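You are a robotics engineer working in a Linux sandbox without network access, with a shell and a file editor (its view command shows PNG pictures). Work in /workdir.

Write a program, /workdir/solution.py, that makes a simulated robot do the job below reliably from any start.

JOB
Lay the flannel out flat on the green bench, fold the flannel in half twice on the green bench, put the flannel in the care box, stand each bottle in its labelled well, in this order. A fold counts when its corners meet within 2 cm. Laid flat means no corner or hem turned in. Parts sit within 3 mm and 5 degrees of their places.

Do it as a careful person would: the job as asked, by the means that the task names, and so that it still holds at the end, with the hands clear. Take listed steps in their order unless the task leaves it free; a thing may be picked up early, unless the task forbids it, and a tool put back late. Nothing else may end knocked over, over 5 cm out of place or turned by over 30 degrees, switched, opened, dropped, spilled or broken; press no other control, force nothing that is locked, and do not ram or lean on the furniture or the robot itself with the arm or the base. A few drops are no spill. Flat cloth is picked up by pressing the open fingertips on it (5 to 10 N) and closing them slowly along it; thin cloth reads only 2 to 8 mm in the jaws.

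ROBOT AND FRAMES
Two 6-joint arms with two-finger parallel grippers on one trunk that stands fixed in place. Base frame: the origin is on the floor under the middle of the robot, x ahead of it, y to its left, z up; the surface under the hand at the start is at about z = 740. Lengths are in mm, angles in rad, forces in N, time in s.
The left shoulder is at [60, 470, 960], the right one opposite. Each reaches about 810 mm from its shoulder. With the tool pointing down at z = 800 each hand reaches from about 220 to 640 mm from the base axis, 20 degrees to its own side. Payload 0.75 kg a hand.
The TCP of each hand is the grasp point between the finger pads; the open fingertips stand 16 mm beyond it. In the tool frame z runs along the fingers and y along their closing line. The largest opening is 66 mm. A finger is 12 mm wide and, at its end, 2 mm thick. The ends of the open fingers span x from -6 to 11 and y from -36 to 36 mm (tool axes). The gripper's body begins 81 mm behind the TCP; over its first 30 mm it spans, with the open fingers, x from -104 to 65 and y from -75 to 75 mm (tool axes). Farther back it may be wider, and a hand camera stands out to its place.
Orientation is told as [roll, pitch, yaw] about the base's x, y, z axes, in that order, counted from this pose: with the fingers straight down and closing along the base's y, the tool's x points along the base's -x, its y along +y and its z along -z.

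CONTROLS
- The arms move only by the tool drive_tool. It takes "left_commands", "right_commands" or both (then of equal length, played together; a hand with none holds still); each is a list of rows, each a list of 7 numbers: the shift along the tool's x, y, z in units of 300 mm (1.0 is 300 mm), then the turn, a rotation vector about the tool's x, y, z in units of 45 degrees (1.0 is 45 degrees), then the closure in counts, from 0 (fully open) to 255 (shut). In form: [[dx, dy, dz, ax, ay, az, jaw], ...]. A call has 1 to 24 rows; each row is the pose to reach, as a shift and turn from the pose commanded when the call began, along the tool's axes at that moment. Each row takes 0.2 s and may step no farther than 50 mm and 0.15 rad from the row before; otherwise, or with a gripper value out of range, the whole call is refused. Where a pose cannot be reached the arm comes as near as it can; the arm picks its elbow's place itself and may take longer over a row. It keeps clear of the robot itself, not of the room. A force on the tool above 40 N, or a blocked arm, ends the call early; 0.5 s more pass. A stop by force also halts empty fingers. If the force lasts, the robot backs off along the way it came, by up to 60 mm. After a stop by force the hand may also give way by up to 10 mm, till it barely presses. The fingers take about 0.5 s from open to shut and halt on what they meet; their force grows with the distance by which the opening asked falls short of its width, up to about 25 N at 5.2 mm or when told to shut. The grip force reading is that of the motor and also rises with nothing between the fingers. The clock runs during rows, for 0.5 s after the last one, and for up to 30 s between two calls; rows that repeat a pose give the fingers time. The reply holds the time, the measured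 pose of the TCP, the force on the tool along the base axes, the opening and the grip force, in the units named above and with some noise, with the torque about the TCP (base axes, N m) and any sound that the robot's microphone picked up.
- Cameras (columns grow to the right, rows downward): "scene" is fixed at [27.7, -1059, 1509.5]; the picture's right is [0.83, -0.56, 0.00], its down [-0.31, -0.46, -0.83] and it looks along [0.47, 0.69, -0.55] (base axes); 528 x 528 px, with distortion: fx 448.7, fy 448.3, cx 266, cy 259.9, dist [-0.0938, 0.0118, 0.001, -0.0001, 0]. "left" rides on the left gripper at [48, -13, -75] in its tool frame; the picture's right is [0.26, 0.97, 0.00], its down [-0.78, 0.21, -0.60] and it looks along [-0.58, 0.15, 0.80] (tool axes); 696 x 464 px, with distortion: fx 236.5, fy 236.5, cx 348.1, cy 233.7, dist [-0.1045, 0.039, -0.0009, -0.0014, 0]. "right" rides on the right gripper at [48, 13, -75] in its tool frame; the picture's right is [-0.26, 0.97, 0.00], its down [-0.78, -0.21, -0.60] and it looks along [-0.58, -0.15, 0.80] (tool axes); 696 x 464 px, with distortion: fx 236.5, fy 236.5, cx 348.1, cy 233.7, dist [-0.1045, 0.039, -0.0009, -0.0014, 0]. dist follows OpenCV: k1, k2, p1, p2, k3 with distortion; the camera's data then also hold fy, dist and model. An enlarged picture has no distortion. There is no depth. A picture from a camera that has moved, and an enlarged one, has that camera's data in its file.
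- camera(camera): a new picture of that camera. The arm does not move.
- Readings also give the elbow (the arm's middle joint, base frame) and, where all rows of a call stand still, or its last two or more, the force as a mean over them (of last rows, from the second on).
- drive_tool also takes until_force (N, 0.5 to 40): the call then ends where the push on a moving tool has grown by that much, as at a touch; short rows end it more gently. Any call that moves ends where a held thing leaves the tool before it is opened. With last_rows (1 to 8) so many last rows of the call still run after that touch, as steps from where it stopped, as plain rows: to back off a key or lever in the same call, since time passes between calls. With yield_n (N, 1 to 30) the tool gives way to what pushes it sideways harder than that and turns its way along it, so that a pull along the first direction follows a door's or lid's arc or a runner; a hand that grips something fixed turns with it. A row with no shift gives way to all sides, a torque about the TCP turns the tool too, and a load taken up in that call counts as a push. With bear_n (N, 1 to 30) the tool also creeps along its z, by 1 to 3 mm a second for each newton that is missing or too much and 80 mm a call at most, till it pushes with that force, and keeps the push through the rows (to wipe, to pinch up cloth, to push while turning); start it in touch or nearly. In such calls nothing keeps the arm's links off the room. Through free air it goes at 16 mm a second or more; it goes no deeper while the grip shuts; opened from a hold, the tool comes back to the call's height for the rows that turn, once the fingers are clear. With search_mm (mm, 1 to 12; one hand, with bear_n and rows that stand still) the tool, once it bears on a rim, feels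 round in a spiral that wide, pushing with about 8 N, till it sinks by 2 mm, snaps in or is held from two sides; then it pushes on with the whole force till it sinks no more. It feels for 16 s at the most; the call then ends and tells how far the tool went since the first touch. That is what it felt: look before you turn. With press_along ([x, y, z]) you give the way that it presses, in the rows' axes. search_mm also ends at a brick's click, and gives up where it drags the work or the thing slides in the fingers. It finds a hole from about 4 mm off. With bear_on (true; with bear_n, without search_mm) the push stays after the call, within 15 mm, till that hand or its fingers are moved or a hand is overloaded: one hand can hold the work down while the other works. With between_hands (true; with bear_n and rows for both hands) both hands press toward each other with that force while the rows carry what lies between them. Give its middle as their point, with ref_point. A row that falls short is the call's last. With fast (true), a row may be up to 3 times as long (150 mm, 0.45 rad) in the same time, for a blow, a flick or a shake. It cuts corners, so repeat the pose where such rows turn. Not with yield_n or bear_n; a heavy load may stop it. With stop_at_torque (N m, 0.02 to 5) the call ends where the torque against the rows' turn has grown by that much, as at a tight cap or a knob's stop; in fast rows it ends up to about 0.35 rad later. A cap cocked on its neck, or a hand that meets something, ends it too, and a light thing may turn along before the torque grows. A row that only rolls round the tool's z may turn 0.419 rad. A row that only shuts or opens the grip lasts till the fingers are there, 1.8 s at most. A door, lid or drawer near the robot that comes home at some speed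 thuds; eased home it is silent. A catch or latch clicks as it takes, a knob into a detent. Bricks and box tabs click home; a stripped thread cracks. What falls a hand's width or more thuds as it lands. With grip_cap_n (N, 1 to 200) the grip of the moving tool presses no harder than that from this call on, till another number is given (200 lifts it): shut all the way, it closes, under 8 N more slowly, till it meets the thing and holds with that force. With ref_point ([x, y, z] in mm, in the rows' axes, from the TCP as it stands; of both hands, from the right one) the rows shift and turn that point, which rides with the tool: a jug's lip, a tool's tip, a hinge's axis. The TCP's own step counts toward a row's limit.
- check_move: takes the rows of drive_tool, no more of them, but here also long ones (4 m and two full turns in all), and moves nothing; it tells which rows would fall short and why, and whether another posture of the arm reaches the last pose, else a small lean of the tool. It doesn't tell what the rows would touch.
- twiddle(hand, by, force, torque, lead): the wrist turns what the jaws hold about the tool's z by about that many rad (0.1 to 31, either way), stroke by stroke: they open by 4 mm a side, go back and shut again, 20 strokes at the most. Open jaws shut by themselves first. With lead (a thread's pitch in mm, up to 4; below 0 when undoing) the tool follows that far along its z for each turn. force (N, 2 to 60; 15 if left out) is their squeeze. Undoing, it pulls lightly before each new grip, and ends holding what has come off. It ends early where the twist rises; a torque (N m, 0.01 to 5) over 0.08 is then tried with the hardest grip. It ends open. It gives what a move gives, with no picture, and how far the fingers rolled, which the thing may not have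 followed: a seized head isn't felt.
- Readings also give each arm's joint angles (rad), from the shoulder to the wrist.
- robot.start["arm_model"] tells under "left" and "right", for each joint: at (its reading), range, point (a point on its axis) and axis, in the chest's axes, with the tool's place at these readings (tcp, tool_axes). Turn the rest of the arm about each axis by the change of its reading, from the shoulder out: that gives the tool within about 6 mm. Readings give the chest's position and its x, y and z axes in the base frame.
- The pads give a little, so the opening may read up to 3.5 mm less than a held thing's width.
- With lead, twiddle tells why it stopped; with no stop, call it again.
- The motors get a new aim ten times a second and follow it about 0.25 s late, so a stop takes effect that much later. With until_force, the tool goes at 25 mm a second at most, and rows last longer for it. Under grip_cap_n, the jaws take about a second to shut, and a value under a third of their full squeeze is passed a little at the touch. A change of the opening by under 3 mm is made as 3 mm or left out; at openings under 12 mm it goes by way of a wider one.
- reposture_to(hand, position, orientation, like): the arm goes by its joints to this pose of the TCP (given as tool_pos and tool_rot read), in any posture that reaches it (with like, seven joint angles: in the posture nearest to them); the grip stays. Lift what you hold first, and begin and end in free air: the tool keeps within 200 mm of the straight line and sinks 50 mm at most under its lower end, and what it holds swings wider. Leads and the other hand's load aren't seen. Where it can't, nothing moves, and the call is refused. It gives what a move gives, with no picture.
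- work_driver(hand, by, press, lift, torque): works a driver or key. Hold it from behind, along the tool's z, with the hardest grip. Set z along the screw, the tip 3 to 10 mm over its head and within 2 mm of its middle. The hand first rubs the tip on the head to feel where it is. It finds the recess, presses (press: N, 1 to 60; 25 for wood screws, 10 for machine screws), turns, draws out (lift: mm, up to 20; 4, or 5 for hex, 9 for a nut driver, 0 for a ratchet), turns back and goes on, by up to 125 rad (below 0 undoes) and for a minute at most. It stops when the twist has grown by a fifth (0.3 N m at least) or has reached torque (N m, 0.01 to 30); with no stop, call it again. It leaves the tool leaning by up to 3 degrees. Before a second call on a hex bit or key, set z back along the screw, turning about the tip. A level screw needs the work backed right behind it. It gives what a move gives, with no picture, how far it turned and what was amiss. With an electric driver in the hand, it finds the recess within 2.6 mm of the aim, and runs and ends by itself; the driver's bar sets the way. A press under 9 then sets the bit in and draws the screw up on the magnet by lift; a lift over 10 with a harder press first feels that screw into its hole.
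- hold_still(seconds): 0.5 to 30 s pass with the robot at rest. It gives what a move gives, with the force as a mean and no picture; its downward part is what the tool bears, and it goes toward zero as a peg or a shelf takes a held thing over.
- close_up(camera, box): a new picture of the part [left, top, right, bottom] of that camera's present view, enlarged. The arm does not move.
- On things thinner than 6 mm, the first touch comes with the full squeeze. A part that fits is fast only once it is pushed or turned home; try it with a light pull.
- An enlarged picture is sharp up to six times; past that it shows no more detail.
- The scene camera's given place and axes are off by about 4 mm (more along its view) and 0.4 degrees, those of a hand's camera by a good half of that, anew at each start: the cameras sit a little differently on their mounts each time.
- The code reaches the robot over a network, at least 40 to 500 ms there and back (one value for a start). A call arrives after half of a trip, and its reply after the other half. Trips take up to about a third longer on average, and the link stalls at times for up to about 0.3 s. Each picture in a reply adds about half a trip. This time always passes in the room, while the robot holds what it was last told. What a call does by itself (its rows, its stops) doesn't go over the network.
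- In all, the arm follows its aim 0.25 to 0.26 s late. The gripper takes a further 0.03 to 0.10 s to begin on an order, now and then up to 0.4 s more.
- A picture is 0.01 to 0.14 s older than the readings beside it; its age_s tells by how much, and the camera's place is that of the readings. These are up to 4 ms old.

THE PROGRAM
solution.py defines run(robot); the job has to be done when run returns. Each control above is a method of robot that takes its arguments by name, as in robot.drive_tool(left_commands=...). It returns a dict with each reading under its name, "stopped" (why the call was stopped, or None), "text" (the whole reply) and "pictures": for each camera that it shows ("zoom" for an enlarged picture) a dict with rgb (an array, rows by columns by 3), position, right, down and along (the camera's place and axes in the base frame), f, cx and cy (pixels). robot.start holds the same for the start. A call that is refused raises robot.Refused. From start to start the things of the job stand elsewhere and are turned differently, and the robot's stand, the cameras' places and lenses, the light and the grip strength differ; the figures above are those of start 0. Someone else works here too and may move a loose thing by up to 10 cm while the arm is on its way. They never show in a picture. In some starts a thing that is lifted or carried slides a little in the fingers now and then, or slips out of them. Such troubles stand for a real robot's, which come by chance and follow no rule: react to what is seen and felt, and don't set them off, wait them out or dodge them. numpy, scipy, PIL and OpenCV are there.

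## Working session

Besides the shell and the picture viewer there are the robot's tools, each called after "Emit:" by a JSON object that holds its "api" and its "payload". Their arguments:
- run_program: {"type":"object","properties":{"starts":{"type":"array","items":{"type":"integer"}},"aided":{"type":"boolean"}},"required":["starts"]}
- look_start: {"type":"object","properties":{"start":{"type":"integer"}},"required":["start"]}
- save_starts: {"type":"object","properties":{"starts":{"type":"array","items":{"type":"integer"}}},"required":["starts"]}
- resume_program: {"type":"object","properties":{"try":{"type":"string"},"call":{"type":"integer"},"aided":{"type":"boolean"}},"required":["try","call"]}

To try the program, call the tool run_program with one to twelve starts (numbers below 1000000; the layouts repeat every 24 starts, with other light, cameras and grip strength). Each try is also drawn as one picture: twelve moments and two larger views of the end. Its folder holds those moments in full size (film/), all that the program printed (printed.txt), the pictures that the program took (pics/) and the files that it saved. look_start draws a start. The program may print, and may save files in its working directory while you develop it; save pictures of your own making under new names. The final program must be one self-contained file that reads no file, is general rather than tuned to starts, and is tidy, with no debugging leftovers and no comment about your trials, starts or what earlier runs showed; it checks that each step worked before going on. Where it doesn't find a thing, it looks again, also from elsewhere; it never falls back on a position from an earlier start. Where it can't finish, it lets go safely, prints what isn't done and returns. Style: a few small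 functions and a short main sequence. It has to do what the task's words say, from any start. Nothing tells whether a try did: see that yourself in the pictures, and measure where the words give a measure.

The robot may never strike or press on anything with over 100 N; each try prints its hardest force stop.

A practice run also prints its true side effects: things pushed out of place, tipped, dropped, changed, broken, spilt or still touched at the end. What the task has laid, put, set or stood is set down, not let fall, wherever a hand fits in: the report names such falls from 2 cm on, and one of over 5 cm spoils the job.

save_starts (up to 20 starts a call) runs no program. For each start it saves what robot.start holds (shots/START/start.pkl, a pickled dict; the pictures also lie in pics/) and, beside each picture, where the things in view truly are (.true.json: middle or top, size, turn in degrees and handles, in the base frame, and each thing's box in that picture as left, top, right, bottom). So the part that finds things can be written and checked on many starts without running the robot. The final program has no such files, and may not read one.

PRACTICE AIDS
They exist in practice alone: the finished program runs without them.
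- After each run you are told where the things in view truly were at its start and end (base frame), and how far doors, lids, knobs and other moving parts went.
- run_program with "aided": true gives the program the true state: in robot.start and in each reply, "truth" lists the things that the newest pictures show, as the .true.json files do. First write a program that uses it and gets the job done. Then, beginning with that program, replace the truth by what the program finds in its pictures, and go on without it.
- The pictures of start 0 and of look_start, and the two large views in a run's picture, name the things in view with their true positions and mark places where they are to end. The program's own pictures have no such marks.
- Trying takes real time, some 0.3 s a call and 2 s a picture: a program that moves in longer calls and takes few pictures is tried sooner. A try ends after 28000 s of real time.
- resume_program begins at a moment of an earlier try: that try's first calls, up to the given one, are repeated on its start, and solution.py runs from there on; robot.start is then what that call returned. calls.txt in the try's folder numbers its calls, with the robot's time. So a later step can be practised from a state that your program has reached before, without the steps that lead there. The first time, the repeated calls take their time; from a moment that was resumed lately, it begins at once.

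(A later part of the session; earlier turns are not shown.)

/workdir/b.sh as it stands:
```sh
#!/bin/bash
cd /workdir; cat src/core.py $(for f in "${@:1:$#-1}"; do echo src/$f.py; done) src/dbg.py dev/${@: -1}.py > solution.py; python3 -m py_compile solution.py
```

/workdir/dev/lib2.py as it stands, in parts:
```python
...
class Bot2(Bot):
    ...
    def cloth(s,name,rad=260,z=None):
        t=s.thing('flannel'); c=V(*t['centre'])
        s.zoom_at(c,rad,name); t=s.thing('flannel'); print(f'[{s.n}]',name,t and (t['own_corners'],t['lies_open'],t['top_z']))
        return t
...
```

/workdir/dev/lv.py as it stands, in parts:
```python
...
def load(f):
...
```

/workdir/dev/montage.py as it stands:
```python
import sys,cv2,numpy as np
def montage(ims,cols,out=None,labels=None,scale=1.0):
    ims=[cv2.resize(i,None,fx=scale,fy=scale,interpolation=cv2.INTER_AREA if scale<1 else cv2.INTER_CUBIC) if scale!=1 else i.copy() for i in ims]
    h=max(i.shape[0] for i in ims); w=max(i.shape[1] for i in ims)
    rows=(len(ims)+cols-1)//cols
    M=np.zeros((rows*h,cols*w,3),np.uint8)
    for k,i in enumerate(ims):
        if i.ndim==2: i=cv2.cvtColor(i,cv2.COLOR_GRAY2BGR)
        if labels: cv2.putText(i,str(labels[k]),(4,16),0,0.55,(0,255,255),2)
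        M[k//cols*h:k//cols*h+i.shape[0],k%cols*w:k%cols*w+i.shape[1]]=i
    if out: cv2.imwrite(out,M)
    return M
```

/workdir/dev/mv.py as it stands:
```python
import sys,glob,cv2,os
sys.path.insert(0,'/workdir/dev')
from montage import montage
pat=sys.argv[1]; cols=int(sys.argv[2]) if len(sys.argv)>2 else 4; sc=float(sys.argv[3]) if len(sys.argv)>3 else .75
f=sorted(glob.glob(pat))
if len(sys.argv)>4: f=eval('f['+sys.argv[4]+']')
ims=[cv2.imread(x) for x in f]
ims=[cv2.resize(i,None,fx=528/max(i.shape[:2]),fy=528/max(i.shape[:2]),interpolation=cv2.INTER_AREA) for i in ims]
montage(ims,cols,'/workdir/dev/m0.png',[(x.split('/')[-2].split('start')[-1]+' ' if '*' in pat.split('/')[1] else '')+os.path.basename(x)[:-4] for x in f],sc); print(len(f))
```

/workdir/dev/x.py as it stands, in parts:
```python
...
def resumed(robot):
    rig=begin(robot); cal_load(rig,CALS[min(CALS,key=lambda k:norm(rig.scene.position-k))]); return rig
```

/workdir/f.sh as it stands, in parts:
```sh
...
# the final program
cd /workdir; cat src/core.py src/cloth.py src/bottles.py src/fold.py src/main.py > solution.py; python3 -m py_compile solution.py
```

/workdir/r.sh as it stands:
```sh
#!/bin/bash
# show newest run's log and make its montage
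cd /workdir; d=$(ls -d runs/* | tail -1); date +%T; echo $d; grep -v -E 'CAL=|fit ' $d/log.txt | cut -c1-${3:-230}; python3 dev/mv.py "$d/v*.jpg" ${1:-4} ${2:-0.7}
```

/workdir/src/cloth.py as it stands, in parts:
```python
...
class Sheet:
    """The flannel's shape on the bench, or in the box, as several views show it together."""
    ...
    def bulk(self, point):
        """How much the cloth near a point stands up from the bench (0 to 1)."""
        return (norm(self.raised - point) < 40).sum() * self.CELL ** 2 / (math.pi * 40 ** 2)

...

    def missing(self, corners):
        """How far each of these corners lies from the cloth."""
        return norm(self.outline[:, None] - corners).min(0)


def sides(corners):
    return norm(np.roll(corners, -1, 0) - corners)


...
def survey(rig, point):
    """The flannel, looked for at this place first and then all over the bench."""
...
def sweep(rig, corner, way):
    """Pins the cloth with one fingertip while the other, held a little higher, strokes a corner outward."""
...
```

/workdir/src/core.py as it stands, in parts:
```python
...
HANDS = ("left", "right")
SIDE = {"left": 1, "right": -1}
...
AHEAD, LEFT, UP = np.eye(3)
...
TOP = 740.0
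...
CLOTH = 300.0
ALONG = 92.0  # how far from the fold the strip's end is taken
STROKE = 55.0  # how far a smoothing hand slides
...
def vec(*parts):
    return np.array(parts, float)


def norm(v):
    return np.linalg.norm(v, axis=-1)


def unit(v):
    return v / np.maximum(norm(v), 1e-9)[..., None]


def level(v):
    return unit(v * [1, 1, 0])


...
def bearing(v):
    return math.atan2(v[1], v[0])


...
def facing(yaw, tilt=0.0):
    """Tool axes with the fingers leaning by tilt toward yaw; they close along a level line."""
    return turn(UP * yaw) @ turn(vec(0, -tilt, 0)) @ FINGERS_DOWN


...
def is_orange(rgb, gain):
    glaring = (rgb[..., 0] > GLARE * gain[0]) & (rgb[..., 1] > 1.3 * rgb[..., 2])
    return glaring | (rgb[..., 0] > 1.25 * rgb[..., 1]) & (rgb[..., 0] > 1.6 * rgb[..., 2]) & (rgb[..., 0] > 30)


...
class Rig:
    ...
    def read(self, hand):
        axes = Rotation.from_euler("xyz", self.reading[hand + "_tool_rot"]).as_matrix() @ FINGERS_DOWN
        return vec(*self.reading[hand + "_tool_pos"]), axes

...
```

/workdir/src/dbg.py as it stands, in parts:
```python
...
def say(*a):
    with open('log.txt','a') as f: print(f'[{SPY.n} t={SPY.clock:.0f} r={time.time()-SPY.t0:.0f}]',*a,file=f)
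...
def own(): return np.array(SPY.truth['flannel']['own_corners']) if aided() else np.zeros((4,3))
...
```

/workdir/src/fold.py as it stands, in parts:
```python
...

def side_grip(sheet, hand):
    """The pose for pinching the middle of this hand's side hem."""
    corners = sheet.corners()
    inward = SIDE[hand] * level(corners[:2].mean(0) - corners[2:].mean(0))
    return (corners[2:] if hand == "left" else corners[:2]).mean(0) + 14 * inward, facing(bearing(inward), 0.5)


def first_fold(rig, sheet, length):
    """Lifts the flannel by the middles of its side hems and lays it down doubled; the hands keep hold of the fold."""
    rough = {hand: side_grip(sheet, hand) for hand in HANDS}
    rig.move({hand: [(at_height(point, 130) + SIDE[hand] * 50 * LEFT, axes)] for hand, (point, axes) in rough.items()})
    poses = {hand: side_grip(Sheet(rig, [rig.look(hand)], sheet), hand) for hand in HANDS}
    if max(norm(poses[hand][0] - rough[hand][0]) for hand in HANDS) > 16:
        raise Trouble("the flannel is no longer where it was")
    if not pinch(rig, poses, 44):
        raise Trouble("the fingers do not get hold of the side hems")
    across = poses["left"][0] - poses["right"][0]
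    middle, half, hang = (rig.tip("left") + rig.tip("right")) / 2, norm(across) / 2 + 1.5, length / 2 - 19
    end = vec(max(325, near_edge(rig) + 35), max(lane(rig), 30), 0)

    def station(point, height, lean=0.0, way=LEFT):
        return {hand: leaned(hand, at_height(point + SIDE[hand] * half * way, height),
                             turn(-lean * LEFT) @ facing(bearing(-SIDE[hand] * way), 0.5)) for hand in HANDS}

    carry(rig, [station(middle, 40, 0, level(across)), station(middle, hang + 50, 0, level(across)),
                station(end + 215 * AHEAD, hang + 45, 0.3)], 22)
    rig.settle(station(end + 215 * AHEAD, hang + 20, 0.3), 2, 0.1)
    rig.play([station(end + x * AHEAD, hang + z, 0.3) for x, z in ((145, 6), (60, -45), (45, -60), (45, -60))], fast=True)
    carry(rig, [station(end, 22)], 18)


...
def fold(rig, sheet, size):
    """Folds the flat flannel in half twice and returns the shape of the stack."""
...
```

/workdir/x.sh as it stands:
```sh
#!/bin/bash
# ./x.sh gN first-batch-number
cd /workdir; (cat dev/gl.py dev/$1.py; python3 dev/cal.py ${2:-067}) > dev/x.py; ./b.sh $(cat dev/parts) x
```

View /workdir/dev/m0.png

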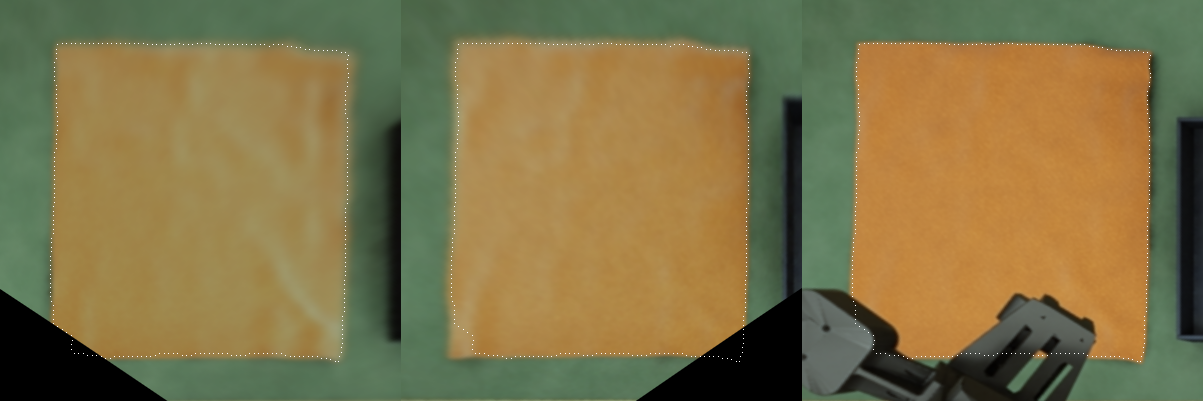

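```bash
cd /workdir; python3 - <<'E'
p='src/core.py'; s=open(p).read()
s=s.replace("(rgb[..., 0] > 1.25 * rgb[..., 1]) & (rgb[..., 0] > 1.6 * rgb[..., 2])","(rgb[..., 0] > 1.16 * rgb[..., 1]) & (rgb[..., 0] > 1.6 * rgb[..., 2])")
s=s.replace("ALONG = 92.0","ALONG = 90.0")
open(p,'w').write(s)
p='src/cloth.py'; s=open(p).read()
s=s.replace('''    def missing(self, corners):''','''    def ends(self):
        """The cloth's outermost points toward those corners."""
        return self.outline[(self.outline @ unit(self.corners() - self.middle).T).argmax(0)]

    def missing(self, corners):''')
open(p,'w').write(s)
p='src/fold.py'; s=open(p).read()
s=s.replace('''def side_grip(sheet, hand):
    """The pose for pinching the middle of this hand's side hem."""
    corners = sheet.corners()
    inward = SIDE[hand] * level(corners[:2].mean(0) - corners[2:].mean(0))
    return (corners[2:] if hand == "left" else corners[:2]).mean(0) + 14 * inward, facing(bearing(inward), 0.5)
''','''def side_grip(sheet, close, hand):
    """The pose for pinching this hand's side hem halfway between its ends, placed by a close look."""
    corners, hem = close.corners(), slice(2, 4) if hand == "left" else slice(2)
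    inward = SIDE[hand] * level(corners[:2].mean(0) - corners[2:].mean(0))
    ahead = SIDE[hand] * np.cross(UP, inward)
    shift = (sheet.ends() - sheet.corners())[hem].mean(0) @ ahead + 1.5
    return corners[hem].mean(0) + shift * ahead + 14 * inward, facing(bearing(inward), 0.5)
''')
s=s.replace("rough = {hand: side_grip(sheet, hand) for hand in HANDS}","rough = {hand: side_grip(sheet, sheet, hand) for hand in HANDS}")
s=s.replace("side_grip(Sheet(rig, [rig.look(hand)], sheet), hand)","side_grip(sheet, Sheet(rig, [rig.look(hand)], sheet), hand)")
open(p,'w').write(s)
E
cat > dev/g51.py <<'E'
def dist():
    c=own(); c=c[np.argsort([bearing(p-c.mean(0)) for p in c])]
    return f"right/far/left/near {sides(c*[1,1,0]).round()} diag {norm(c[:2]-c[2:]).round()} z {c[:,2]-740}"
def look(rig,tag):
    sheet=survey(rig,vec(450,50,TOP)); say('  D',tag,dist(),'seen',sides(sheet.ends()).round()); return sheet
def run(robot):
    rig=resumed(robot); sheet=look(rig,'start')
    for k,j in ((0,1),(0,3),(2,3),(2,1)):
        c=sheet.corners(); way=unit(c[k]-c[j]); inward=unit(c[2*(k%2==0)+(k+1)%2*0]-c[k]) if 0 else unit(c[(j+2)%4]-c[k])
        sweep(rig,c[k]+10*inward,way); sheet=look(rig,(k,j))
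E
./x.sh g51 094
```

```text
(no output)
```

Emit:
{"api": "resume_program", "payload": {"try": "094_start70", "call": 139, "aided": true}}

```text
start 70: the program ran to its end; ended at 318 s after 49 calls; force stops 0; side effects: none; picture: runs/099_start70/film.png
truly, at the start (base frame, mm): flannel middle [372.0, 298.0, 759.0], its own corners [[403.0, 265.0, 741.0], [331.0, 192.0, 741.0], [291.0, 307.0, 747.0], [441.0, 428.0, 750.0]], 25% lying open; green bench top [498.0, 20.0, 740.0], turned -90.0 degrees; care box top [368.0, -244.0, 744.0], turned -90.0 degrees; polish bottle middle [594.0, -344.0, 791.0], turned -138.0 degrees; oil bottle middle [500.0, -66.0, 785.0], turned -89.0 degrees; saddle middle [408.0, -780.0, 747.0], turned -95.0 degrees; saddle middle [458.0, -780.0, 747.0], turned -91.0 degrees; saddle middle [508.0, -780.0, 747.0], turned -87.0 degrees; tailpiece middle [473.0, -835.0, 747.0], turned -92.0 degrees; height wheel middle [363.0, -845.0, 744.0], turned -90.0 degrees; saddle middle [558.0, -780.0, 747.0], turned -83.0 degrees; bridge bar middle [473.0, -895.0, 745.0], turned -88.0 degrees; wooden thumb rest middle [578.0, -865.0, 748.0], turned -90.0 degrees; black knurled knob middle [633.0, -840.0, 749.0], turned -90.0 degrees
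truly, at the end (base frame, mm): flannel middle [420.0, 63.0, 742.0], its own corners [[561.0, -96.0, 741.0], [270.0, -84.0, 741.0], [275.0, 220.0, 743.0], [567.0, 214.0, 741.0]], 99% lying open; green bench top [498.0, 20.0, 740.0], turned -90.0 degrees; care box top [368.0, -245.0, 744.0], turned -90.0 degrees; polish bottle middle [594.0, -344.0, 791.0], turned -138.0 degrees; oil bottle middle [549.0, -450.0, 785.0], turned -122.0 degrees; care box middle [368.0, -271.0, 756.0], turned -90.0 degrees
```

```bash
cd /workdir; ./r.sh 5 0.68 250 | grep -E "  D|survey|STOP|TROUBLE|runs|:..:" | sed -E 's/\[\[.*\]\]//'
```

```text
00:57:50
runs/099_start70
[5 t=235 r=5] survey area 91582 sides [291. 316. 288. 312.] miss [9. 4. 7. 2.] bulk [0.03, 0.02, 0.01, 0.02]  open 0.97 top 754.0
[5 t=235 r=5]   D start right/far/left/near [280. 309. 294. 304.] diag [414. 425.] z [1. 1. 1. 3.] seen [279. 311. 291. 305.]
[18 t=257 r=31] survey area 92455 sides [295. 315. 287. 315.] miss [5. 4. 6. 2.] bulk [0.0, 0.02, 0.0, 0.01]  open 0.99 top 748.0
[18 t=257 r=31]   D (0, 1) right/far/left/near [289. 309. 294. 306.] diag [422. 425.] z [1. 1. 1. 3.] seen [287. 312. 291. 308.]
[27 t=276 r=50] survey area 92554 sides [298. 316. 288. 311.] miss [4. 4. 7. 2.] bulk [0.0, 0.02, 0.0, 0.02]  open 0.99 top 748.0
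[27 t=276 r=50]   D (0, 3) right/far/left/near [291. 310. 294. 303.] diag [421. 426.] z [1. 1. 1. 3.] seen [290. 312. 290. 305.]
[36 t=294 r=66] survey area 92306 sides [298. 316. 285. 311.] miss [4. 5. 7. 2.] bulk [0.0, 0.02, 0.0, 0.01]  open 0.99 top 748.0
[36 t=294 r=66]   D (2, 3) right/far/left/near [291. 311. 291. 303.] diag [420. 426.] z [1. 1. 1. 3.] seen [290. 314. 285. 305.]
[49 t=316 r=84] survey area 92347 sides [298. 316. 285. 311.] miss [5. 5. 6. 2.] bulk [0.0, 0.02, 0.0, 0.01]  open 0.99 top 748.0
[49 t=316 r=85]   D (2, 1) right/far/left/near [291. 310. 292. 304.] diag [421. 426.] z [1. 1. 1. 3.] seen [290. 312. 290. 305.]
```

View /workdir/dev/m0.png

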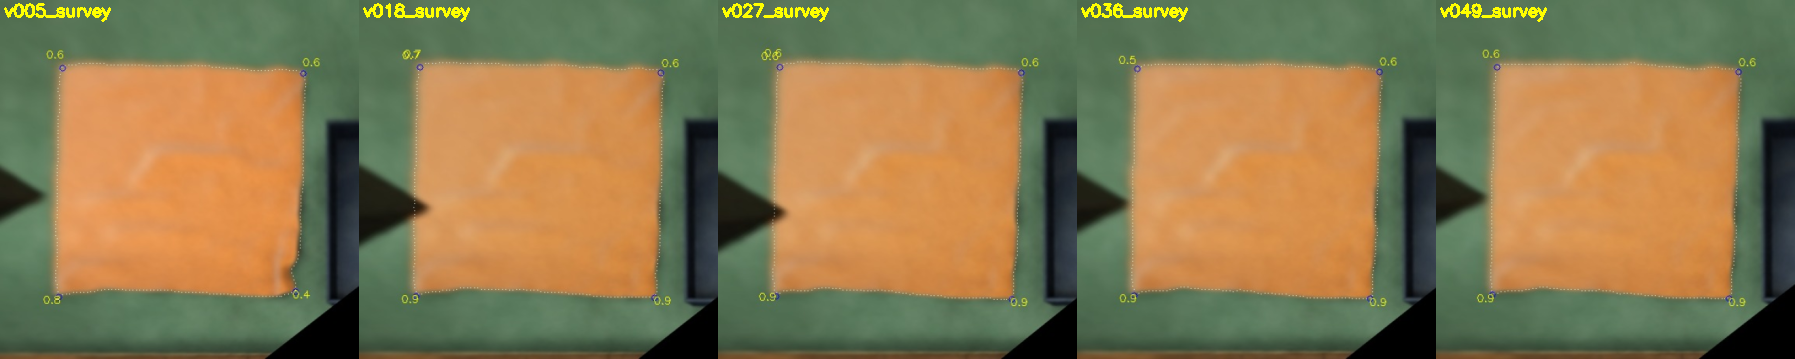

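```bash
cd /workdir; cat > dev/fh.py <<'E'
exec(open('/workdir/dev/lv.py').read())
rows=pickle.load(open('/workdir/dev/fa.pkl','rb')); out=[]
for r in rows:
    ts=sides(r['o']*[1,1,0]); rig,views,truth=load(r['f']); sh=Sheet(rig,views); c=sh.corners(); s=sides(c)
    nom=vec(292,313,292,313) if s[1::2].sum()>s[::2].sum() else vec(313,292,313,292)
    e=sh.ends(); out.append(((nom-ts).max(),(nom-sides(e)).max(),sh.missing(c).max(),(nom-s).max(),sh.area/100,100*max(sh.bulk(p) for p in c)))
print(' | '.join('%.0f: %.0f m%.0f s%.0f a%.0f b%.0f'%x for x in sorted(out) if x[0]<12 or x[1]<15 and x[2]<13))
E
python3 dev/fh.py
```

```text
2: 4 m7 s3 a924 b0 | 2: 5 m9 s4 a929 b0 | 2: 4 m5 s1 a932 b2 | 2: 8 m6 s5 a921 b7 | 3: 10 m9 s3 a935 b20 | 4: 5 m7 s2 a926 b0 | 4: 5 m6 s2 a931 b9 | 5: 7 m6 s3 a924 b1 | 5: 7 m5 s2 a928 b3 | 6: 9 m4 s2 a920 b2 | 6: 7 m9 s3 a921 b2 | 6: 10 m10 s1 a934 b8 | 6: 10 m6 s4 a918 b0 | 6: 10 m10 s-0 a945 b19 | 6: 9 m7 s2 a930 b7 | 7: 19 m10 s7 a928 b21 | 7: 8 m5 s9 a918 b8 | 7: 13 m8 s3 a923 b0 | 7: 10 m4 s12 a911 b2 | 7: 14 m10 s2 a923 b19 | 9: 13 m7 s13 a910 b3 | 9: 17 m9 s3 a919 b23 | 9: 11 m11 s2 a937 b20 | 9: 11 m12 s9 a920 b20 | 9: 13 m8 s4 a907 b4 | 10: 14 m10 s-1 a925 b9 | 10: 14 m6 s7 a898 b4 | 10: 17 m10 s3 a920 b20 | 10: 7 m7 s11 a909 b4 | 11: 11 m7 s4 a923 b7 | 12: 13 m7 s11 a907 b6 | 12: 13 m9 s4 a916 b3 | 12: 16 m7 s3 a917 b4 | 12: 13 m9 s6 a902 b2 | 13: 13 m8 s9 a897 b1 | 13: 8 m11 s8 a915 b5 | 14: 14 m9 s5 a906 b2 | 14: 14 m7 s9 a895 b13 | 15: 14 m12 s1 a929 b21
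```

```bash
cd /workdir && wc -l src/*.py && cat src/core.py
```

```text
  246 src/bottles.py
  505 src/cloth.py
  530 src/core.py
  129 src/dbg.py
  231 src/fold.py
   29 src/main.py
 1670 total
"""Lay the flannel flat, fold it twice, put it in the care box and stand the bottles in their wells."""
import copy
import math

import cv2
import numpy as np
from scipy.optimize import least_squares
from scipy.spatial.transform import Rotation

# The robot (mm, rad).
HANDS = ("left", "right")
SIDE = {"left": 1, "right": -1}
OTHER = {"left": "right", "right": "left"}
SHOULDER = {hand: np.array([60.0, 470.0 * SIDE[hand], 960.0]) for hand in HANDS}
UPPER_ARM, FOREARM, HAND_LENGTH, TIP, OPEN = 305.9, 300.0, 199.7, 16.0, 66.0
WRIST_REACH, LOWEST_RISE, LEAST_BEND = 566.0, 0.38, 0.15
HAND_BALLS = np.array([[0, 0, -22, 22], [0, 0, -65, 40], [0, 48, -120, 36], [0, -48, -120, 36], [48, 0, -100, 22],
                       [-50, 0, -135, 36], [-100, 0, -125, 38], [0, 0, -165, 42]], float)
FINGER_BALLS = np.array([[0, 38, -12, 12], [0, -38, -12, 12], [0, 45, -50, 18], [0, -45, -50, 18]], float)
FINGERS_DOWN = np.diag([-1.0, 1.0, -1.0])
AHEAD, LEFT, UP = np.eye(3)
STILL = np.zeros(3)

# The things (mm); places on the box count from the middle of its compartment.
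TOP = 740.0
BENCH_HALF = np.array([297.0, 547.0])
BENCH_COLOUR = np.array([85.0, 115.0, 85.0])
GLARE = 245  # a red this bright is overexposed
BOX_CORNERS = np.array([[108.0, 109, 0], [-108, 109, 0], [-108, -161, 0], [108, -161, 0]])
BOX_HEIGHT, STRIP, WELLS = 32.0, 26.0, -130.5  # the heights of its walls and of the strip with the wells, and the strip's y
BOTTLES = {"oil": (14.0, 90.0, 1.05), "polish": (18.0, 102.0, 1.8)}  # radius, height, red over green
CLOTH = 300.0
ALONG = 90.0  # how far from the fold the strip's end is taken
STROKE = 55.0  # how far a smoothing hand slides
NEAR = 290.0  # the nearest x at which the hands have room to work
HEMS = {False: {0, 3}, True: {1, 2}}  # the numbers of the corners of the near and of the far hem
ROUNDS, ATTEMPTS = 14, 4


class Trouble(Exception):
    """A step has not worked."""


# ---------------------------------------------------------------- geometry

def vec(*parts):
    return np.array(parts, float)


def norm(v):
    return np.linalg.norm(v, axis=-1)


def unit(v):
    return v / np.maximum(norm(v), 1e-9)[..., None]


def level(v):
    return unit(v * [1, 1, 0])


def at_height(point, height):
    return vec(point[0], point[1], TOP + height)


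def turn(rotvec):
    return Rotation.from_rotvec(rotvec).as_matrix()


def turn_between(old, new):
    return Rotation.from_matrix(new @ old.T).as_rotvec()


def bearing(v):
    return math.atan2(v[1], v[0])


def toward(angle):
    return vec(math.cos(angle), math.sin(angle), 0)


def facing(yaw, tilt=0.0):
    """Tool axes with the fingers leaning by tilt toward yaw; they close along a level line."""
    return turn(UP * yaw) @ turn(vec(0, -tilt, 0)) @ FINGERS_DOWN


def tilt_of(axes):
    return math.acos(min(-axes[2, 2], 1))


def arm_slopes(to_wrist):
    """The angles at which the upper arm and the forearm rise."""
    span, slope = min(norm(to_wrist), UPPER_ARM + FOREARM - 1), math.atan2(to_wrist[2], norm(to_wrist[:2]))
    return (slope + math.acos((UPPER_ARM ** 2 + span ** 2 - FOREARM ** 2) / (2 * UPPER_ARM * span)),
            slope - math.acos((FOREARM ** 2 + span ** 2 - UPPER_ARM ** 2) / (2 * FOREARM * span)))


def overreach(hand, tip, axes):
    """By about how many mm the arm is too short for this pose, if the wrist is to stay bent downward."""
    to_wrist = tip - (HAND_LENGTH + TIP) * axes[:, 2] - SHOULDER[hand]
    upper, fore = arm_slopes(to_wrist)
    bend = fore - math.atan2(axes[2, 2], axes[:, 2] @ level(to_wrist))
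    return max(norm(to_wrist) - WRIST_REACH, 250 * (LOWEST_RISE - upper), 150 * (LEAST_BEND - bend), 0)


def reaches(hand, tip, axes):
    return overreach(hand, tip, axes) == 0


def reaching(hand, tip, spin=0.0, tilt=0.0):
    """A pose with the fingertips at tip, leaning no more than the arm's length asks for."""
    yaw = bearing(tip - SHOULDER[hand]) + spin
    return tip, min((facing(yaw, t) for t in np.arange(tilt, 1.5, 0.02)), key=lambda axes: overreach(hand, tip, axes))


def leaned(hand, tip, axes):
    """The pose, with its fingers swung away from the shoulder as far as the arm's length asks for."""
    about = np.cross(level(tip - SHOULDER[hand]), UP)
    options = turn(np.outer(np.arange(0, 1.4, 0.02), about)) @ axes
    return tip, min(options, key=lambda option: overreach(hand, tip, option))


def joint_lines(hand, tcp, axes):
    """Direction of, and a point on, each joint's axis with the tool at this pose."""
    shoulder, wrist = SHOULDER[hand], tcp - HAND_LENGTH * axes[:, 2]
    ahead = toward(bearing(wrist - shoulder))
    across = np.cross(UP, ahead)
    slope = arm_slopes(wrist - shoulder)[0]
    elbow = shoulder + UPPER_ARM * (ahead * math.cos(slope) + UP * math.sin(slope))
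    forearm = unit(wrist - elbow)
    bend = unit(np.cross(forearm, axes[:, 2]))
    bend *= 1 if bend @ across >= 0 else -1
    return (np.array([UP, across, across, forearm, bend, axes[:, 2]]),
            np.array([shoulder, shoulder, elbow, wrist, wrist, wrist]))


def balls(hand, tip, axes):
    """Middles and radii of balls that cover the hand and the forearm."""
    elbow, wrist = joint_lines(hand, tip - TIP * axes[:, 2], axes)[1][2:4]
    return (np.vstack([tip + HAND_BALLS[:, :3] @ axes.T, np.linspace(wrist, elbow, 5)]),
            np.r_[HAND_BALLS[:, 3], [42] * 5])


def room_between(one, other):
    return (norm(one[0][:, None] - other[0]) - one[1][:, None] - other[1]).min()


def true_pose(lines, tcp, axes, error):
    """Where the tool is, given its read pose and the offsets of the joints (0-5) and stand (6-11)."""
    directions, points = lines
    turns = turn(np.vstack([error[9:12], directions * error[:6, None]]))
    for rotation, point in zip(turns[::-1], [*points[::-1], points[0]]):
        tcp, axes = point + rotation @ (tcp - point), rotation @ axes
    return tcp + error[6:9], axes


# ---------------------------------------------------------------- pictures

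class View:
    """A picture, with its colours scaled to the bench's green, and its camera."""

    def __init__(self, picture, gain):
        self.position = vec(*picture["position"])
        self.axes = np.array([picture["right"], picture["down"], picture["along"]], float)
        self.focal = vec(picture["f"], picture.get("fy", picture["f"]))
        self.centre = vec(picture["cx"], picture["cy"])
        self.dist = vec(*picture.get("dist", [0] * 5))
        rgb = cv2.GaussianBlur(picture["rgb"].astype(np.float32), (0, 0), 0.7)
        green = (rgb[..., 1] > 1.08 * np.maximum(rgb[..., 0], rgb[..., 2])) & (rgb[..., 1] > 35)
        self.gain = BENCH_COLOUR / np.median(rgb[green], 0) if green.mean() > 0.03 else gain
        self.rgb = rgb * self.gain.astype(np.float32)
        self.rgb[..., 0] = np.where(rgb[..., 0] > GLARE, self.rgb.max(-1), self.rgb[..., 0])

    def moved(self, rotation, position):
        view = copy.copy(self)
        view.axes, view.position = self.axes @ rotation.T, position
        return view

    def project(self, points):
        local = (points - self.position) @ self.axes.T
        depth = np.maximum(local[..., 2], 1e-3)
        x, y = local[..., 0] / depth, local[..., 1] / depth
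        k1, k2, p1, p2, k3 = self.dist
        r2 = np.minimum(x * x + y * y, 6)
        radial = 1 + r2 * (k1 + r2 * (k2 + r2 * k3))
        bent = np.stack([x * radial + 2 * p1 * x * y + p2 * (r2 + 2 * x * x),
                         y * radial + 2 * p2 * x * y + p1 * (r2 + 2 * y * y)], -1)
        return np.clip(self.centre + self.focal * bent, -1e4, 1e4)

    def rays(self, pixels):
        bent = ((pixels - self.centre) / self.focal).reshape(-1, 1, 2)
        flat = cv2.undistortPointsIter(bent, np.eye(3), self.dist, None, None, (3, 30, 1e-7))
        return unit(np.c_[flat[:, 0], np.ones(len(flat))] @ self.axes)

    def colours(self, pixels):
        """Colours at a 2-D array of pixels; black outside the picture."""
        return cv2.remap(self.rgb, pixels.astype(np.float32), None, cv2.INTER_LINEAR)

    def from_above(self, points):
        return self.colours(self.project(points))


def is_green(rgb):
    return (rgb[..., 1] > 1.15 * np.maximum(rgb[..., 0], rgb[..., 2])) & (rgb[..., 1] > 22)


def is_blue(rgb):
    return (rgb[..., 2] > 1.12 * rgb[..., 0]) & (rgb[..., 2] > 0.95 * rgb[..., 1]) & (rgb[..., 2] > 12)


def is_warm(rgb):
    return (rgb[..., 0] > 0.92 * rgb[..., 1]) & (rgb[..., 0] > 1.15 * rgb[..., 2]) & (rgb[..., 1] > 30)


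def is_orange(rgb, gain):
    glaring = (rgb[..., 0] > GLARE * gain[0]) & (rgb[..., 1] > 1.3 * rgb[..., 2])
    return glaring | (rgb[..., 0] > 1.16 * rgb[..., 1]) & (rgb[..., 0] > 1.6 * rgb[..., 2]) & (rgb[..., 0] > 30)


def grid(middle, half, step, height=0.0):
    """Points of a level plane, as rows along x and columns along y."""
    xs, ys = (np.arange(-h, h + step / 2, step) for h in np.broadcast_to(half, 2))
    return np.stack(np.meshgrid(middle[0] + xs, middle[1] + ys, [TOP + height], indexing="ij"), -1)[:, :, 0]


# ---------------------------------------------------------------- the robot

class Rig:
    """The robot and what is known of its errors. A pose is the fingertips' place and the tool's axes."""

    def __init__(self, robot):
        self.robot, self.reading = robot, robot.start
        self.gap = {hand: OPEN if robot.start[hand + "_finger_gap"] > 12 else 0.0 for hand in HANDS}
        self.error = {"left": np.zeros(18), "right": np.zeros(18), "scene": np.zeros(6)}
        self.gain = {camera: np.ones(3) for camera in self.error}
        self.scene = self.picture("scene")
        self.bench = self.box = None
        self.held = self.gripped = None  # a held bottle's foot in the tool's axes, and those axes while it stood upright

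    def read(self, hand):
        axes = Rotation.from_euler("xyz", self.reading[hand + "_tool_rot"]).as_matrix() @ FINGERS_DOWN
        return vec(*self.reading[hand + "_tool_pos"]), axes

    def corrected(self, hand, tcp, axes):
        tcp, axes = true_pose(joint_lines(hand, tcp, axes), tcp, axes, self.error[hand])
        return tcp + TIP * axes[:, 2], axes

    def pose(self, hand):
        return self.corrected(hand, *self.read(hand))

    def tip(self, hand):
        return self.pose(hand)[0]

    def as_read(self, hand, tip, axes):
        """The reading at which the fingertips truly have this pose."""
        tcp, read_axes = tip - TIP * axes[:, 2], axes
        for _ in range(3):
            got_tip, got_axes = self.corrected(hand, tcp, read_axes)
            tcp, read_axes = tcp + tip - got_tip, axes @ got_axes.T @ read_axes
        return tcp, read_axes

    def drive(self, shifts, may_stop=False, **options):
        """One call. shifts: for each hand, rows of (shift, turn, gap) in the base's axes."""
        commands = {}
        for hand, rows in shifts.items():
            axes = self.read(hand)[1]
            commands[hand + "_commands"] = [
                np.r_[shift @ axes / 300, rotvec @ axes / (math.pi / 4), 255 * (1 - gap / OPEN)].tolist()
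                for shift, rotvec, gap in rows]
            self.gap[hand] = rows[-1][2]
        try:
            self.reading = self.robot.drive_tool(**commands, **options)
        except self.robot.Refused as refusal:
            raise Trouble(f"a move was refused: {refusal}") from None
        if self.reading["stopped"] and not may_stop:
            raise Trouble(self.reading["stopped"])
        return self.reading["stopped"]

    def move(self, paths, step=42.0, ease=1, **options):
        """Takes each hand through its list of poses, the hands keeping in step.

        Speed changes are spread over ease rows; five rows keep a hanging cloth from swinging."""
        poses = {hand: [self.read(hand)] for hand in paths}
        for k in range(max(map(len, paths.values()))):
            legs = {}
            for hand, path in paths.items():
                (tcp, axes), goal = poses[hand][-1], self.as_read(hand, *path[min(k, len(path) - 1)])
                legs[hand] = tcp, axes, goal[0] - tcp, turn_between(axes, goal[1])
            count = max(math.ceil(max(norm(leg[2]) / step, norm(leg[3]) / 0.12, 1)) for leg in legs.values())
            for hand, (tcp, axes, shift, rotvec) in legs.items():
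                poses[hand] += [(tcp + shift * f, turn(rotvec * f) @ axes) for f in np.arange(1, count + 1) / count]
        total = len(poses[hand]) - 1
        size = math.ceil(total / math.ceil(total / (25 - ease)))
        for first in range(0, total, size):
            shifts = {}
            for hand, path in poses.items():
                tcp, axes = path[first]
                rows = np.array([np.r_[p - tcp, turn_between(axes, a)] for p, a in path[first:first + size + 1]])
                rows = np.pad(rows, ((ease - 1, ease - 1), (0, 0)), "edge")
                rows = [rows[k:k + ease].mean(0) for k in range(1, len(rows) - ease + 1)]
                shifts[hand] = [(row[:3], row[3:], self.gap[hand]) for row in rows]
            if self.drive(shifts, **options):
                return True
        return False

    def play(self, stations, **options):
        """One call with a row for each of these stations, which give the hands' poses."""
        shifts = {}
        for hand in stations[0]:
            tcp, axes = self.read(hand)
            goals = [self.as_read(hand, *station[hand]) for station in stations]
            shifts[hand] = [(goal[0] - tcp, turn_between(axes, goal[1]), self.gap[hand]) for goal in goals]
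        self.drive(shifts, **options)

    def settle(self, goals, within=1.5, angle=0.012):
        """Brings the hands to these poses, making up for the sag and friction of the joints, unless one stands on something."""
        for _ in range(5):
            off = {hand: [goal] for hand, goal in goals.items()
                   if norm(goal[0] - self.tip(hand)) > within or norm(turn_between(self.pose(hand)[1], goal[1])) > angle}
            if not off or any(self.reading[hand + "_ft_force"][2] > 13 for hand in off):
                break
            self.move(off)

    def unwind(self, hand):
        """Turns a wrist that has flipped over back to its usual posture; the hand must be empty and in free air."""
        joints = self.reading[hand + "_joint angles"]
        if abs(joints[4]) > 1.9 or joints[5] < 0 or abs(joints[6]) > 2.9:
            way = toward(-SIDE[hand] * np.clip(joints[0], -0.8, 0.8))
            tcp, axes = self.as_read(hand, *reaching(hand, SHOULDER[hand] + 350 * way + 80 * UP))
            try:
                self.reading = self.robot.reposture_to(
                    hand=hand, position=tcp.tolist(), like=[*joints[:4], 0.0, 1.5, 0.0],
                    orientation=Rotation.from_matrix(axes @ FINGERS_DOWN).as_euler("xyz").tolist())
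            except self.robot.Refused as refusal:
                raise Trouble(f"the {hand} wrist cannot be turned back: {refusal}") from None

    def grip(self, hands, gap):
        self.drive({hand: [(STILL, STILL, gap)] * 2 for hand in hands})

    def opening(self, hand):
        return self.reading[hand + "_finger_gap"]

    def bear(self, shifts, force, **options):
        """Plays these rows with the hands pressing down."""
        down = unit(sum(-UP @ self.read(hand)[1] for hand in shifts))
        return self.drive(shifts, may_stop=True, bear_n=force, press_along=down.tolist(), **options)

    def picture(self, camera, box=None):
        if box is None:
            picture = self.robot.camera(camera=camera)["pictures"][camera]
        else:
            picture = self.robot.close_up(camera=camera, box=[int(b) for b in box])["pictures"]["zoom"]
        view = View(picture, self.gain[camera])
        view.camera, self.gain[camera] = camera, view.gain
        if camera in HANDS:
            view.tool = self.read(camera)
            view.lines = joint_lines(camera, *view.tool)
        return view

    def look(self, camera, box=None):
        return placed(self.picture(camera, box), self.error[camera])

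    def enlarged(self, point, radius):
        """The scene camera's picture of a ball, without corrections."""
        half = np.clip(radius * self.scene.focal[0] / norm(point - self.scene.position), 44, 260)
        middle = np.clip(self.scene.project(point), half, np.array(self.scene.rgb.shape[1::-1]) - 1 - half)
        return self.picture("scene", [*(middle - half), *(middle + half)])

    def look_at(self, point, radius):
        return placed(self.enlarged(point, radius), self.error["scene"])


def placed(view, error):
    """The view with its camera where it truly is; a hand's error ends with that of its camera's mount."""
    if view.camera == "scene":
        return view.moved(turn(error[:3]), view.position + error[3:6])
    tcp, axes = view.tool
    true_tcp, true_axes = true_pose(view.lines, tcp, axes, error)
    return view.moved(true_axes @ turn(error[15:18]) @ axes.T,
                      true_tcp + true_axes @ ((view.position - tcp) @ axes + error[12:15]))


# ---------------------------------------------------------------- the bench, the box and the calibration

def on_box(box, points):
    """Base-frame places of points given on the box, whose place is (x, y, yaw)."""
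    return at_height(box, 0) + points @ turn(UP * box[2]).T


def off_box(box, points):
    """How far these points lie outside the box's outline."""
    local = ((points - at_height(box, 0)) @ turn(UP * box[2]))[..., :2]
    return np.maximum(local - BOX_CORNERS[0, :2], BOX_CORNERS[2, :2] - local).max(-1)


def borders(bench, box, eye):
    """Points along the borders of the green as seen from eye, the way to the green, and which are the box's."""
    points, normals, of_box = [], [], []
    signs = np.array([[1, 1], [1, -1], [-1, -1], [-1, 1]])
    for corners, boxed in ((np.c_[bench + signs * BENCH_HALF, [TOP] * 4], False), (on_box(box, BOX_CORNERS), True)):
        for a, b in zip(corners, np.roll(corners, -1, 0)):
            normal = unit(np.cross(b - a, UP))
            line = a + np.outer(np.linspace(0.05, 0.95, 16 if boxed else 36), b - a)
            points.append(line + UP * BOX_HEIGHT * (boxed and (eye - a) @ normal < 0))
            normals += [normal] * len(line)
            of_box += [boxed] * len(line)
    return np.vstack(points), np.array(normals), np.array(of_box)


def find_borders(view, points, normals, of_box, window):
    """Looks across each expected border for the step into green: its pixel, its normal, whether it shows."""
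    pixels = view.project(points)
    along = unit(view.project(points + np.cross(normals, UP)) - pixels)
    across = np.c_[along[:, 1], -along[:, 0]]
    across *= np.sign(((view.project(points + normals) - pixels) * across).sum(1))[:, None]
    steps = np.arange(-window - 3, window + 3.1, 0.5)
    rgb = view.colours(pixels[:, None] + across[:, None] * steps[:, None])
    greenness = np.maximum(rgb[..., 1] - np.maximum(rgb[..., 0], rgb[..., 2]), -12)
    slope = greenness[:, 7:-5] - greenness[:, 5:-7]
    other = np.where(of_box[:, None], is_blue(rgb), is_warm(rgb))
    likely = is_green(rgb)[:, 11:-1] & (other[:, 1:-11] | other[:, 3:-9])
    slope_at = slope * cv2.dilate(likely.astype(np.uint8), np.ones((1, 7)))
    best = np.clip(slope_at.argmax(1), 1, slope.shape[1] - 2)
    before, peak, after = (slope[np.arange(len(best)), best + k] for k in (-1, 0, 1))
    fraction = np.clip(0.5 * (before - after) / (before - 2 * peak + after - 1e-6), -1, 1)
    shows = (slope_at.max(1) > 4) & (best == slope_at.argmax(1)) & ((points - view.position) @ view.axes[2] > 30)
    shows &= (pixels > 8).all(1) & (pixels < np.array(view.rgb.shape[1::-1]) - 8).all(1)
    return pixels + across * (steps[best + 6] + 0.5 * fraction)[:, None], across, shows


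def fit_borders(views, model, guess, spread, windows):
    """Finds the values at which model(view, values) = (placed view, border points...) fits the pictures."""
    values = guess
    for window in windows:
        seen = []
        for view in views:
            camera, outline = model(view, values)
            seen.append(find_borders(camera, *outline, window))

        def misfit(trial):
            parts = []
            for view, (pixels, across, shows) in zip(views, seen):
                camera, outline = model(view, trial)
                parts.append(((camera.project(outline[0][shows]) - pixels[shows]) * across[shows]).sum(1))
            return np.concatenate([*parts, (trial - guess) / spread * max(window / 4, 2)])

        fit = least_squares(misfit, values, x_scale=spread, loss="soft_l1", f_scale=window / 6, max_nfev=6)
        values = fit.x
    rest = np.abs(fit.fun[:-len(guess)])
    return values, np.median(rest) if len(rest) > 25 else np.inf


def best_place(points, score, size):
    """The middle of the rectangle of this size (in cells) that holds the greatest score."""
    total = cv2.boxFilter(score.astype(np.float32), -1, (size[1], size[0]), borderType=cv2.BORDER_CONSTANT)
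    return points[np.unravel_index(total.argmax(), total.shape)], total.max()


def rough_box(view, bench):
    points = grid(bench, BENCH_HALF, 4, BOX_HEIGHT / 2)
    rgb = view.from_above(points)
    place, share = best_place(points, 1.0 * (is_blue(rgb) & (rgb[..., 2] > 1.25 * rgb[..., 0])) - is_green(rgb), (54, 54))
    if share < 0.15:
        raise Trouble("the care box is not to be seen")
    return vec(place[0], place[1], 0)


def find_bench(rig):
    """Finds the bench and the box, and with them where the scene camera truly is."""
    view = rig.picture("scene")
    points = grid(vec(550, 0), (500, 1000), 4)
    rgb = view.from_above(points)
    place, share = best_place(points, 1.0 * is_green(rgb) - (is_warm(rgb) & (rgb[..., 1] > 70)), (148, 273))
    if share < 0.25:
        raise Trouble("the green bench is not to be seen")
    views = [rig.enlarged(place + vec(0, y, 0), 400) for y in (-290, 290)]

    def model(view, values):
        return placed(view, values), borders(values[6:8], values[8:], view.position)

    guess = np.r_[np.zeros(6), place[:2], rough_box(view, place)]
    spread = vec(*[0.007] * 3, *[4] * 3, *[30] * 4, 0.1)
    values, rest = fit_borders(views, model, guess, spread, (20, 12, 6, 4, 3))
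    if rest > 0.8:
        raise Trouble("the borders of the bench do not fit the picture")
    rig.error["scene"], rig.bench, rig.box = values[:6], values[6:8], values[8:]


def parked(rig, hand, choice=0):
    """A drawn-back pose in which the arm hides least, or next to least, of the bench from the scene camera."""
    eye = rig.scene.position
    sights = unit(grid(vec(480, -70), (220, 450), 55).reshape(-1, 3) - eye)
    poses = [(SHOULDER[hand] + 250 * toward(-SIDE[hand] * yaw) + vec(0, 0, 60), facing(-SIDE[hand] * yaw, 0.2))
             for yaw in (0.0, 0.5, -0.5, 1.0, -1.0, -1.4)]

    def hidden(pose):
        wrist = joint_lines(hand, *pose)[1][3]
        parts = np.linspace(wrist, pose[0], 4) - eye
        return (norm(np.cross(sights[:, None], parts)).min(1) < 110).sum()

    return sorted(poses, key=hidden)[choice]


def park(rig, hands=HANDS, choice=0):
    """Lifts the hands clear of the things on the bench and draws them back."""
    paths = {}
    for hand in hands:
        tip, axes = rig.pose(hand)
        paths[hand] = [(tip + max(TOP + 150 - tip[2], 0) * unit(UP - 0.5 * axes[:, 2]), axes), parked(rig, hand, choice)]
    rig.move(paths)


def calibrate(rig, hand):
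    """Shows the hand's camera the bench from several postures and works out the arm's errors."""
    views = []
    for yaw, reach, height, tilt, spin in ((0.1, 300, 330, 0.1, 0.0), (0.2, 400, 240, 0.0, 1.4),
                                           (0.55, 420, 170, 0.1, 0.9), (0.8, 620, 210, 0.65, 0.0),
                                           (0.8, 430, 190, 0.1, -0.7), (0.5, 380, 280, 0.0, -1.4),
                                           (0.3, 560, 200, 0.5, -0.3), (0.7, 270, 340, 0.7, 0.0)):
        tip = at_height(SHOULDER[hand] + reach * toward(-SIDE[hand] * yaw), height)
        rig.move({hand: [reaching(hand, tip, -SIDE[hand] * spin, tilt)]})
        rig.grip([hand], OPEN)
        views.append(rig.picture(hand))
    park(rig, [hand])
    outlines = {id(view): borders(rig.bench, rig.box, view.position) for view in views}
    spread = np.repeat([0.04, 0.05, 6, 0.005, 2.5, 0.005], 3)
    rig.error[hand], rest = fit_borders(views, lambda view, values: (placed(view, values), outlines[id(view)]),
                                        np.zeros(18), spread, (30, 18, 10, 6, 4, 3))
    if rest > 0.8:
        raise Trouble(f"the {hand} hand's pictures do not fit the bench")
```

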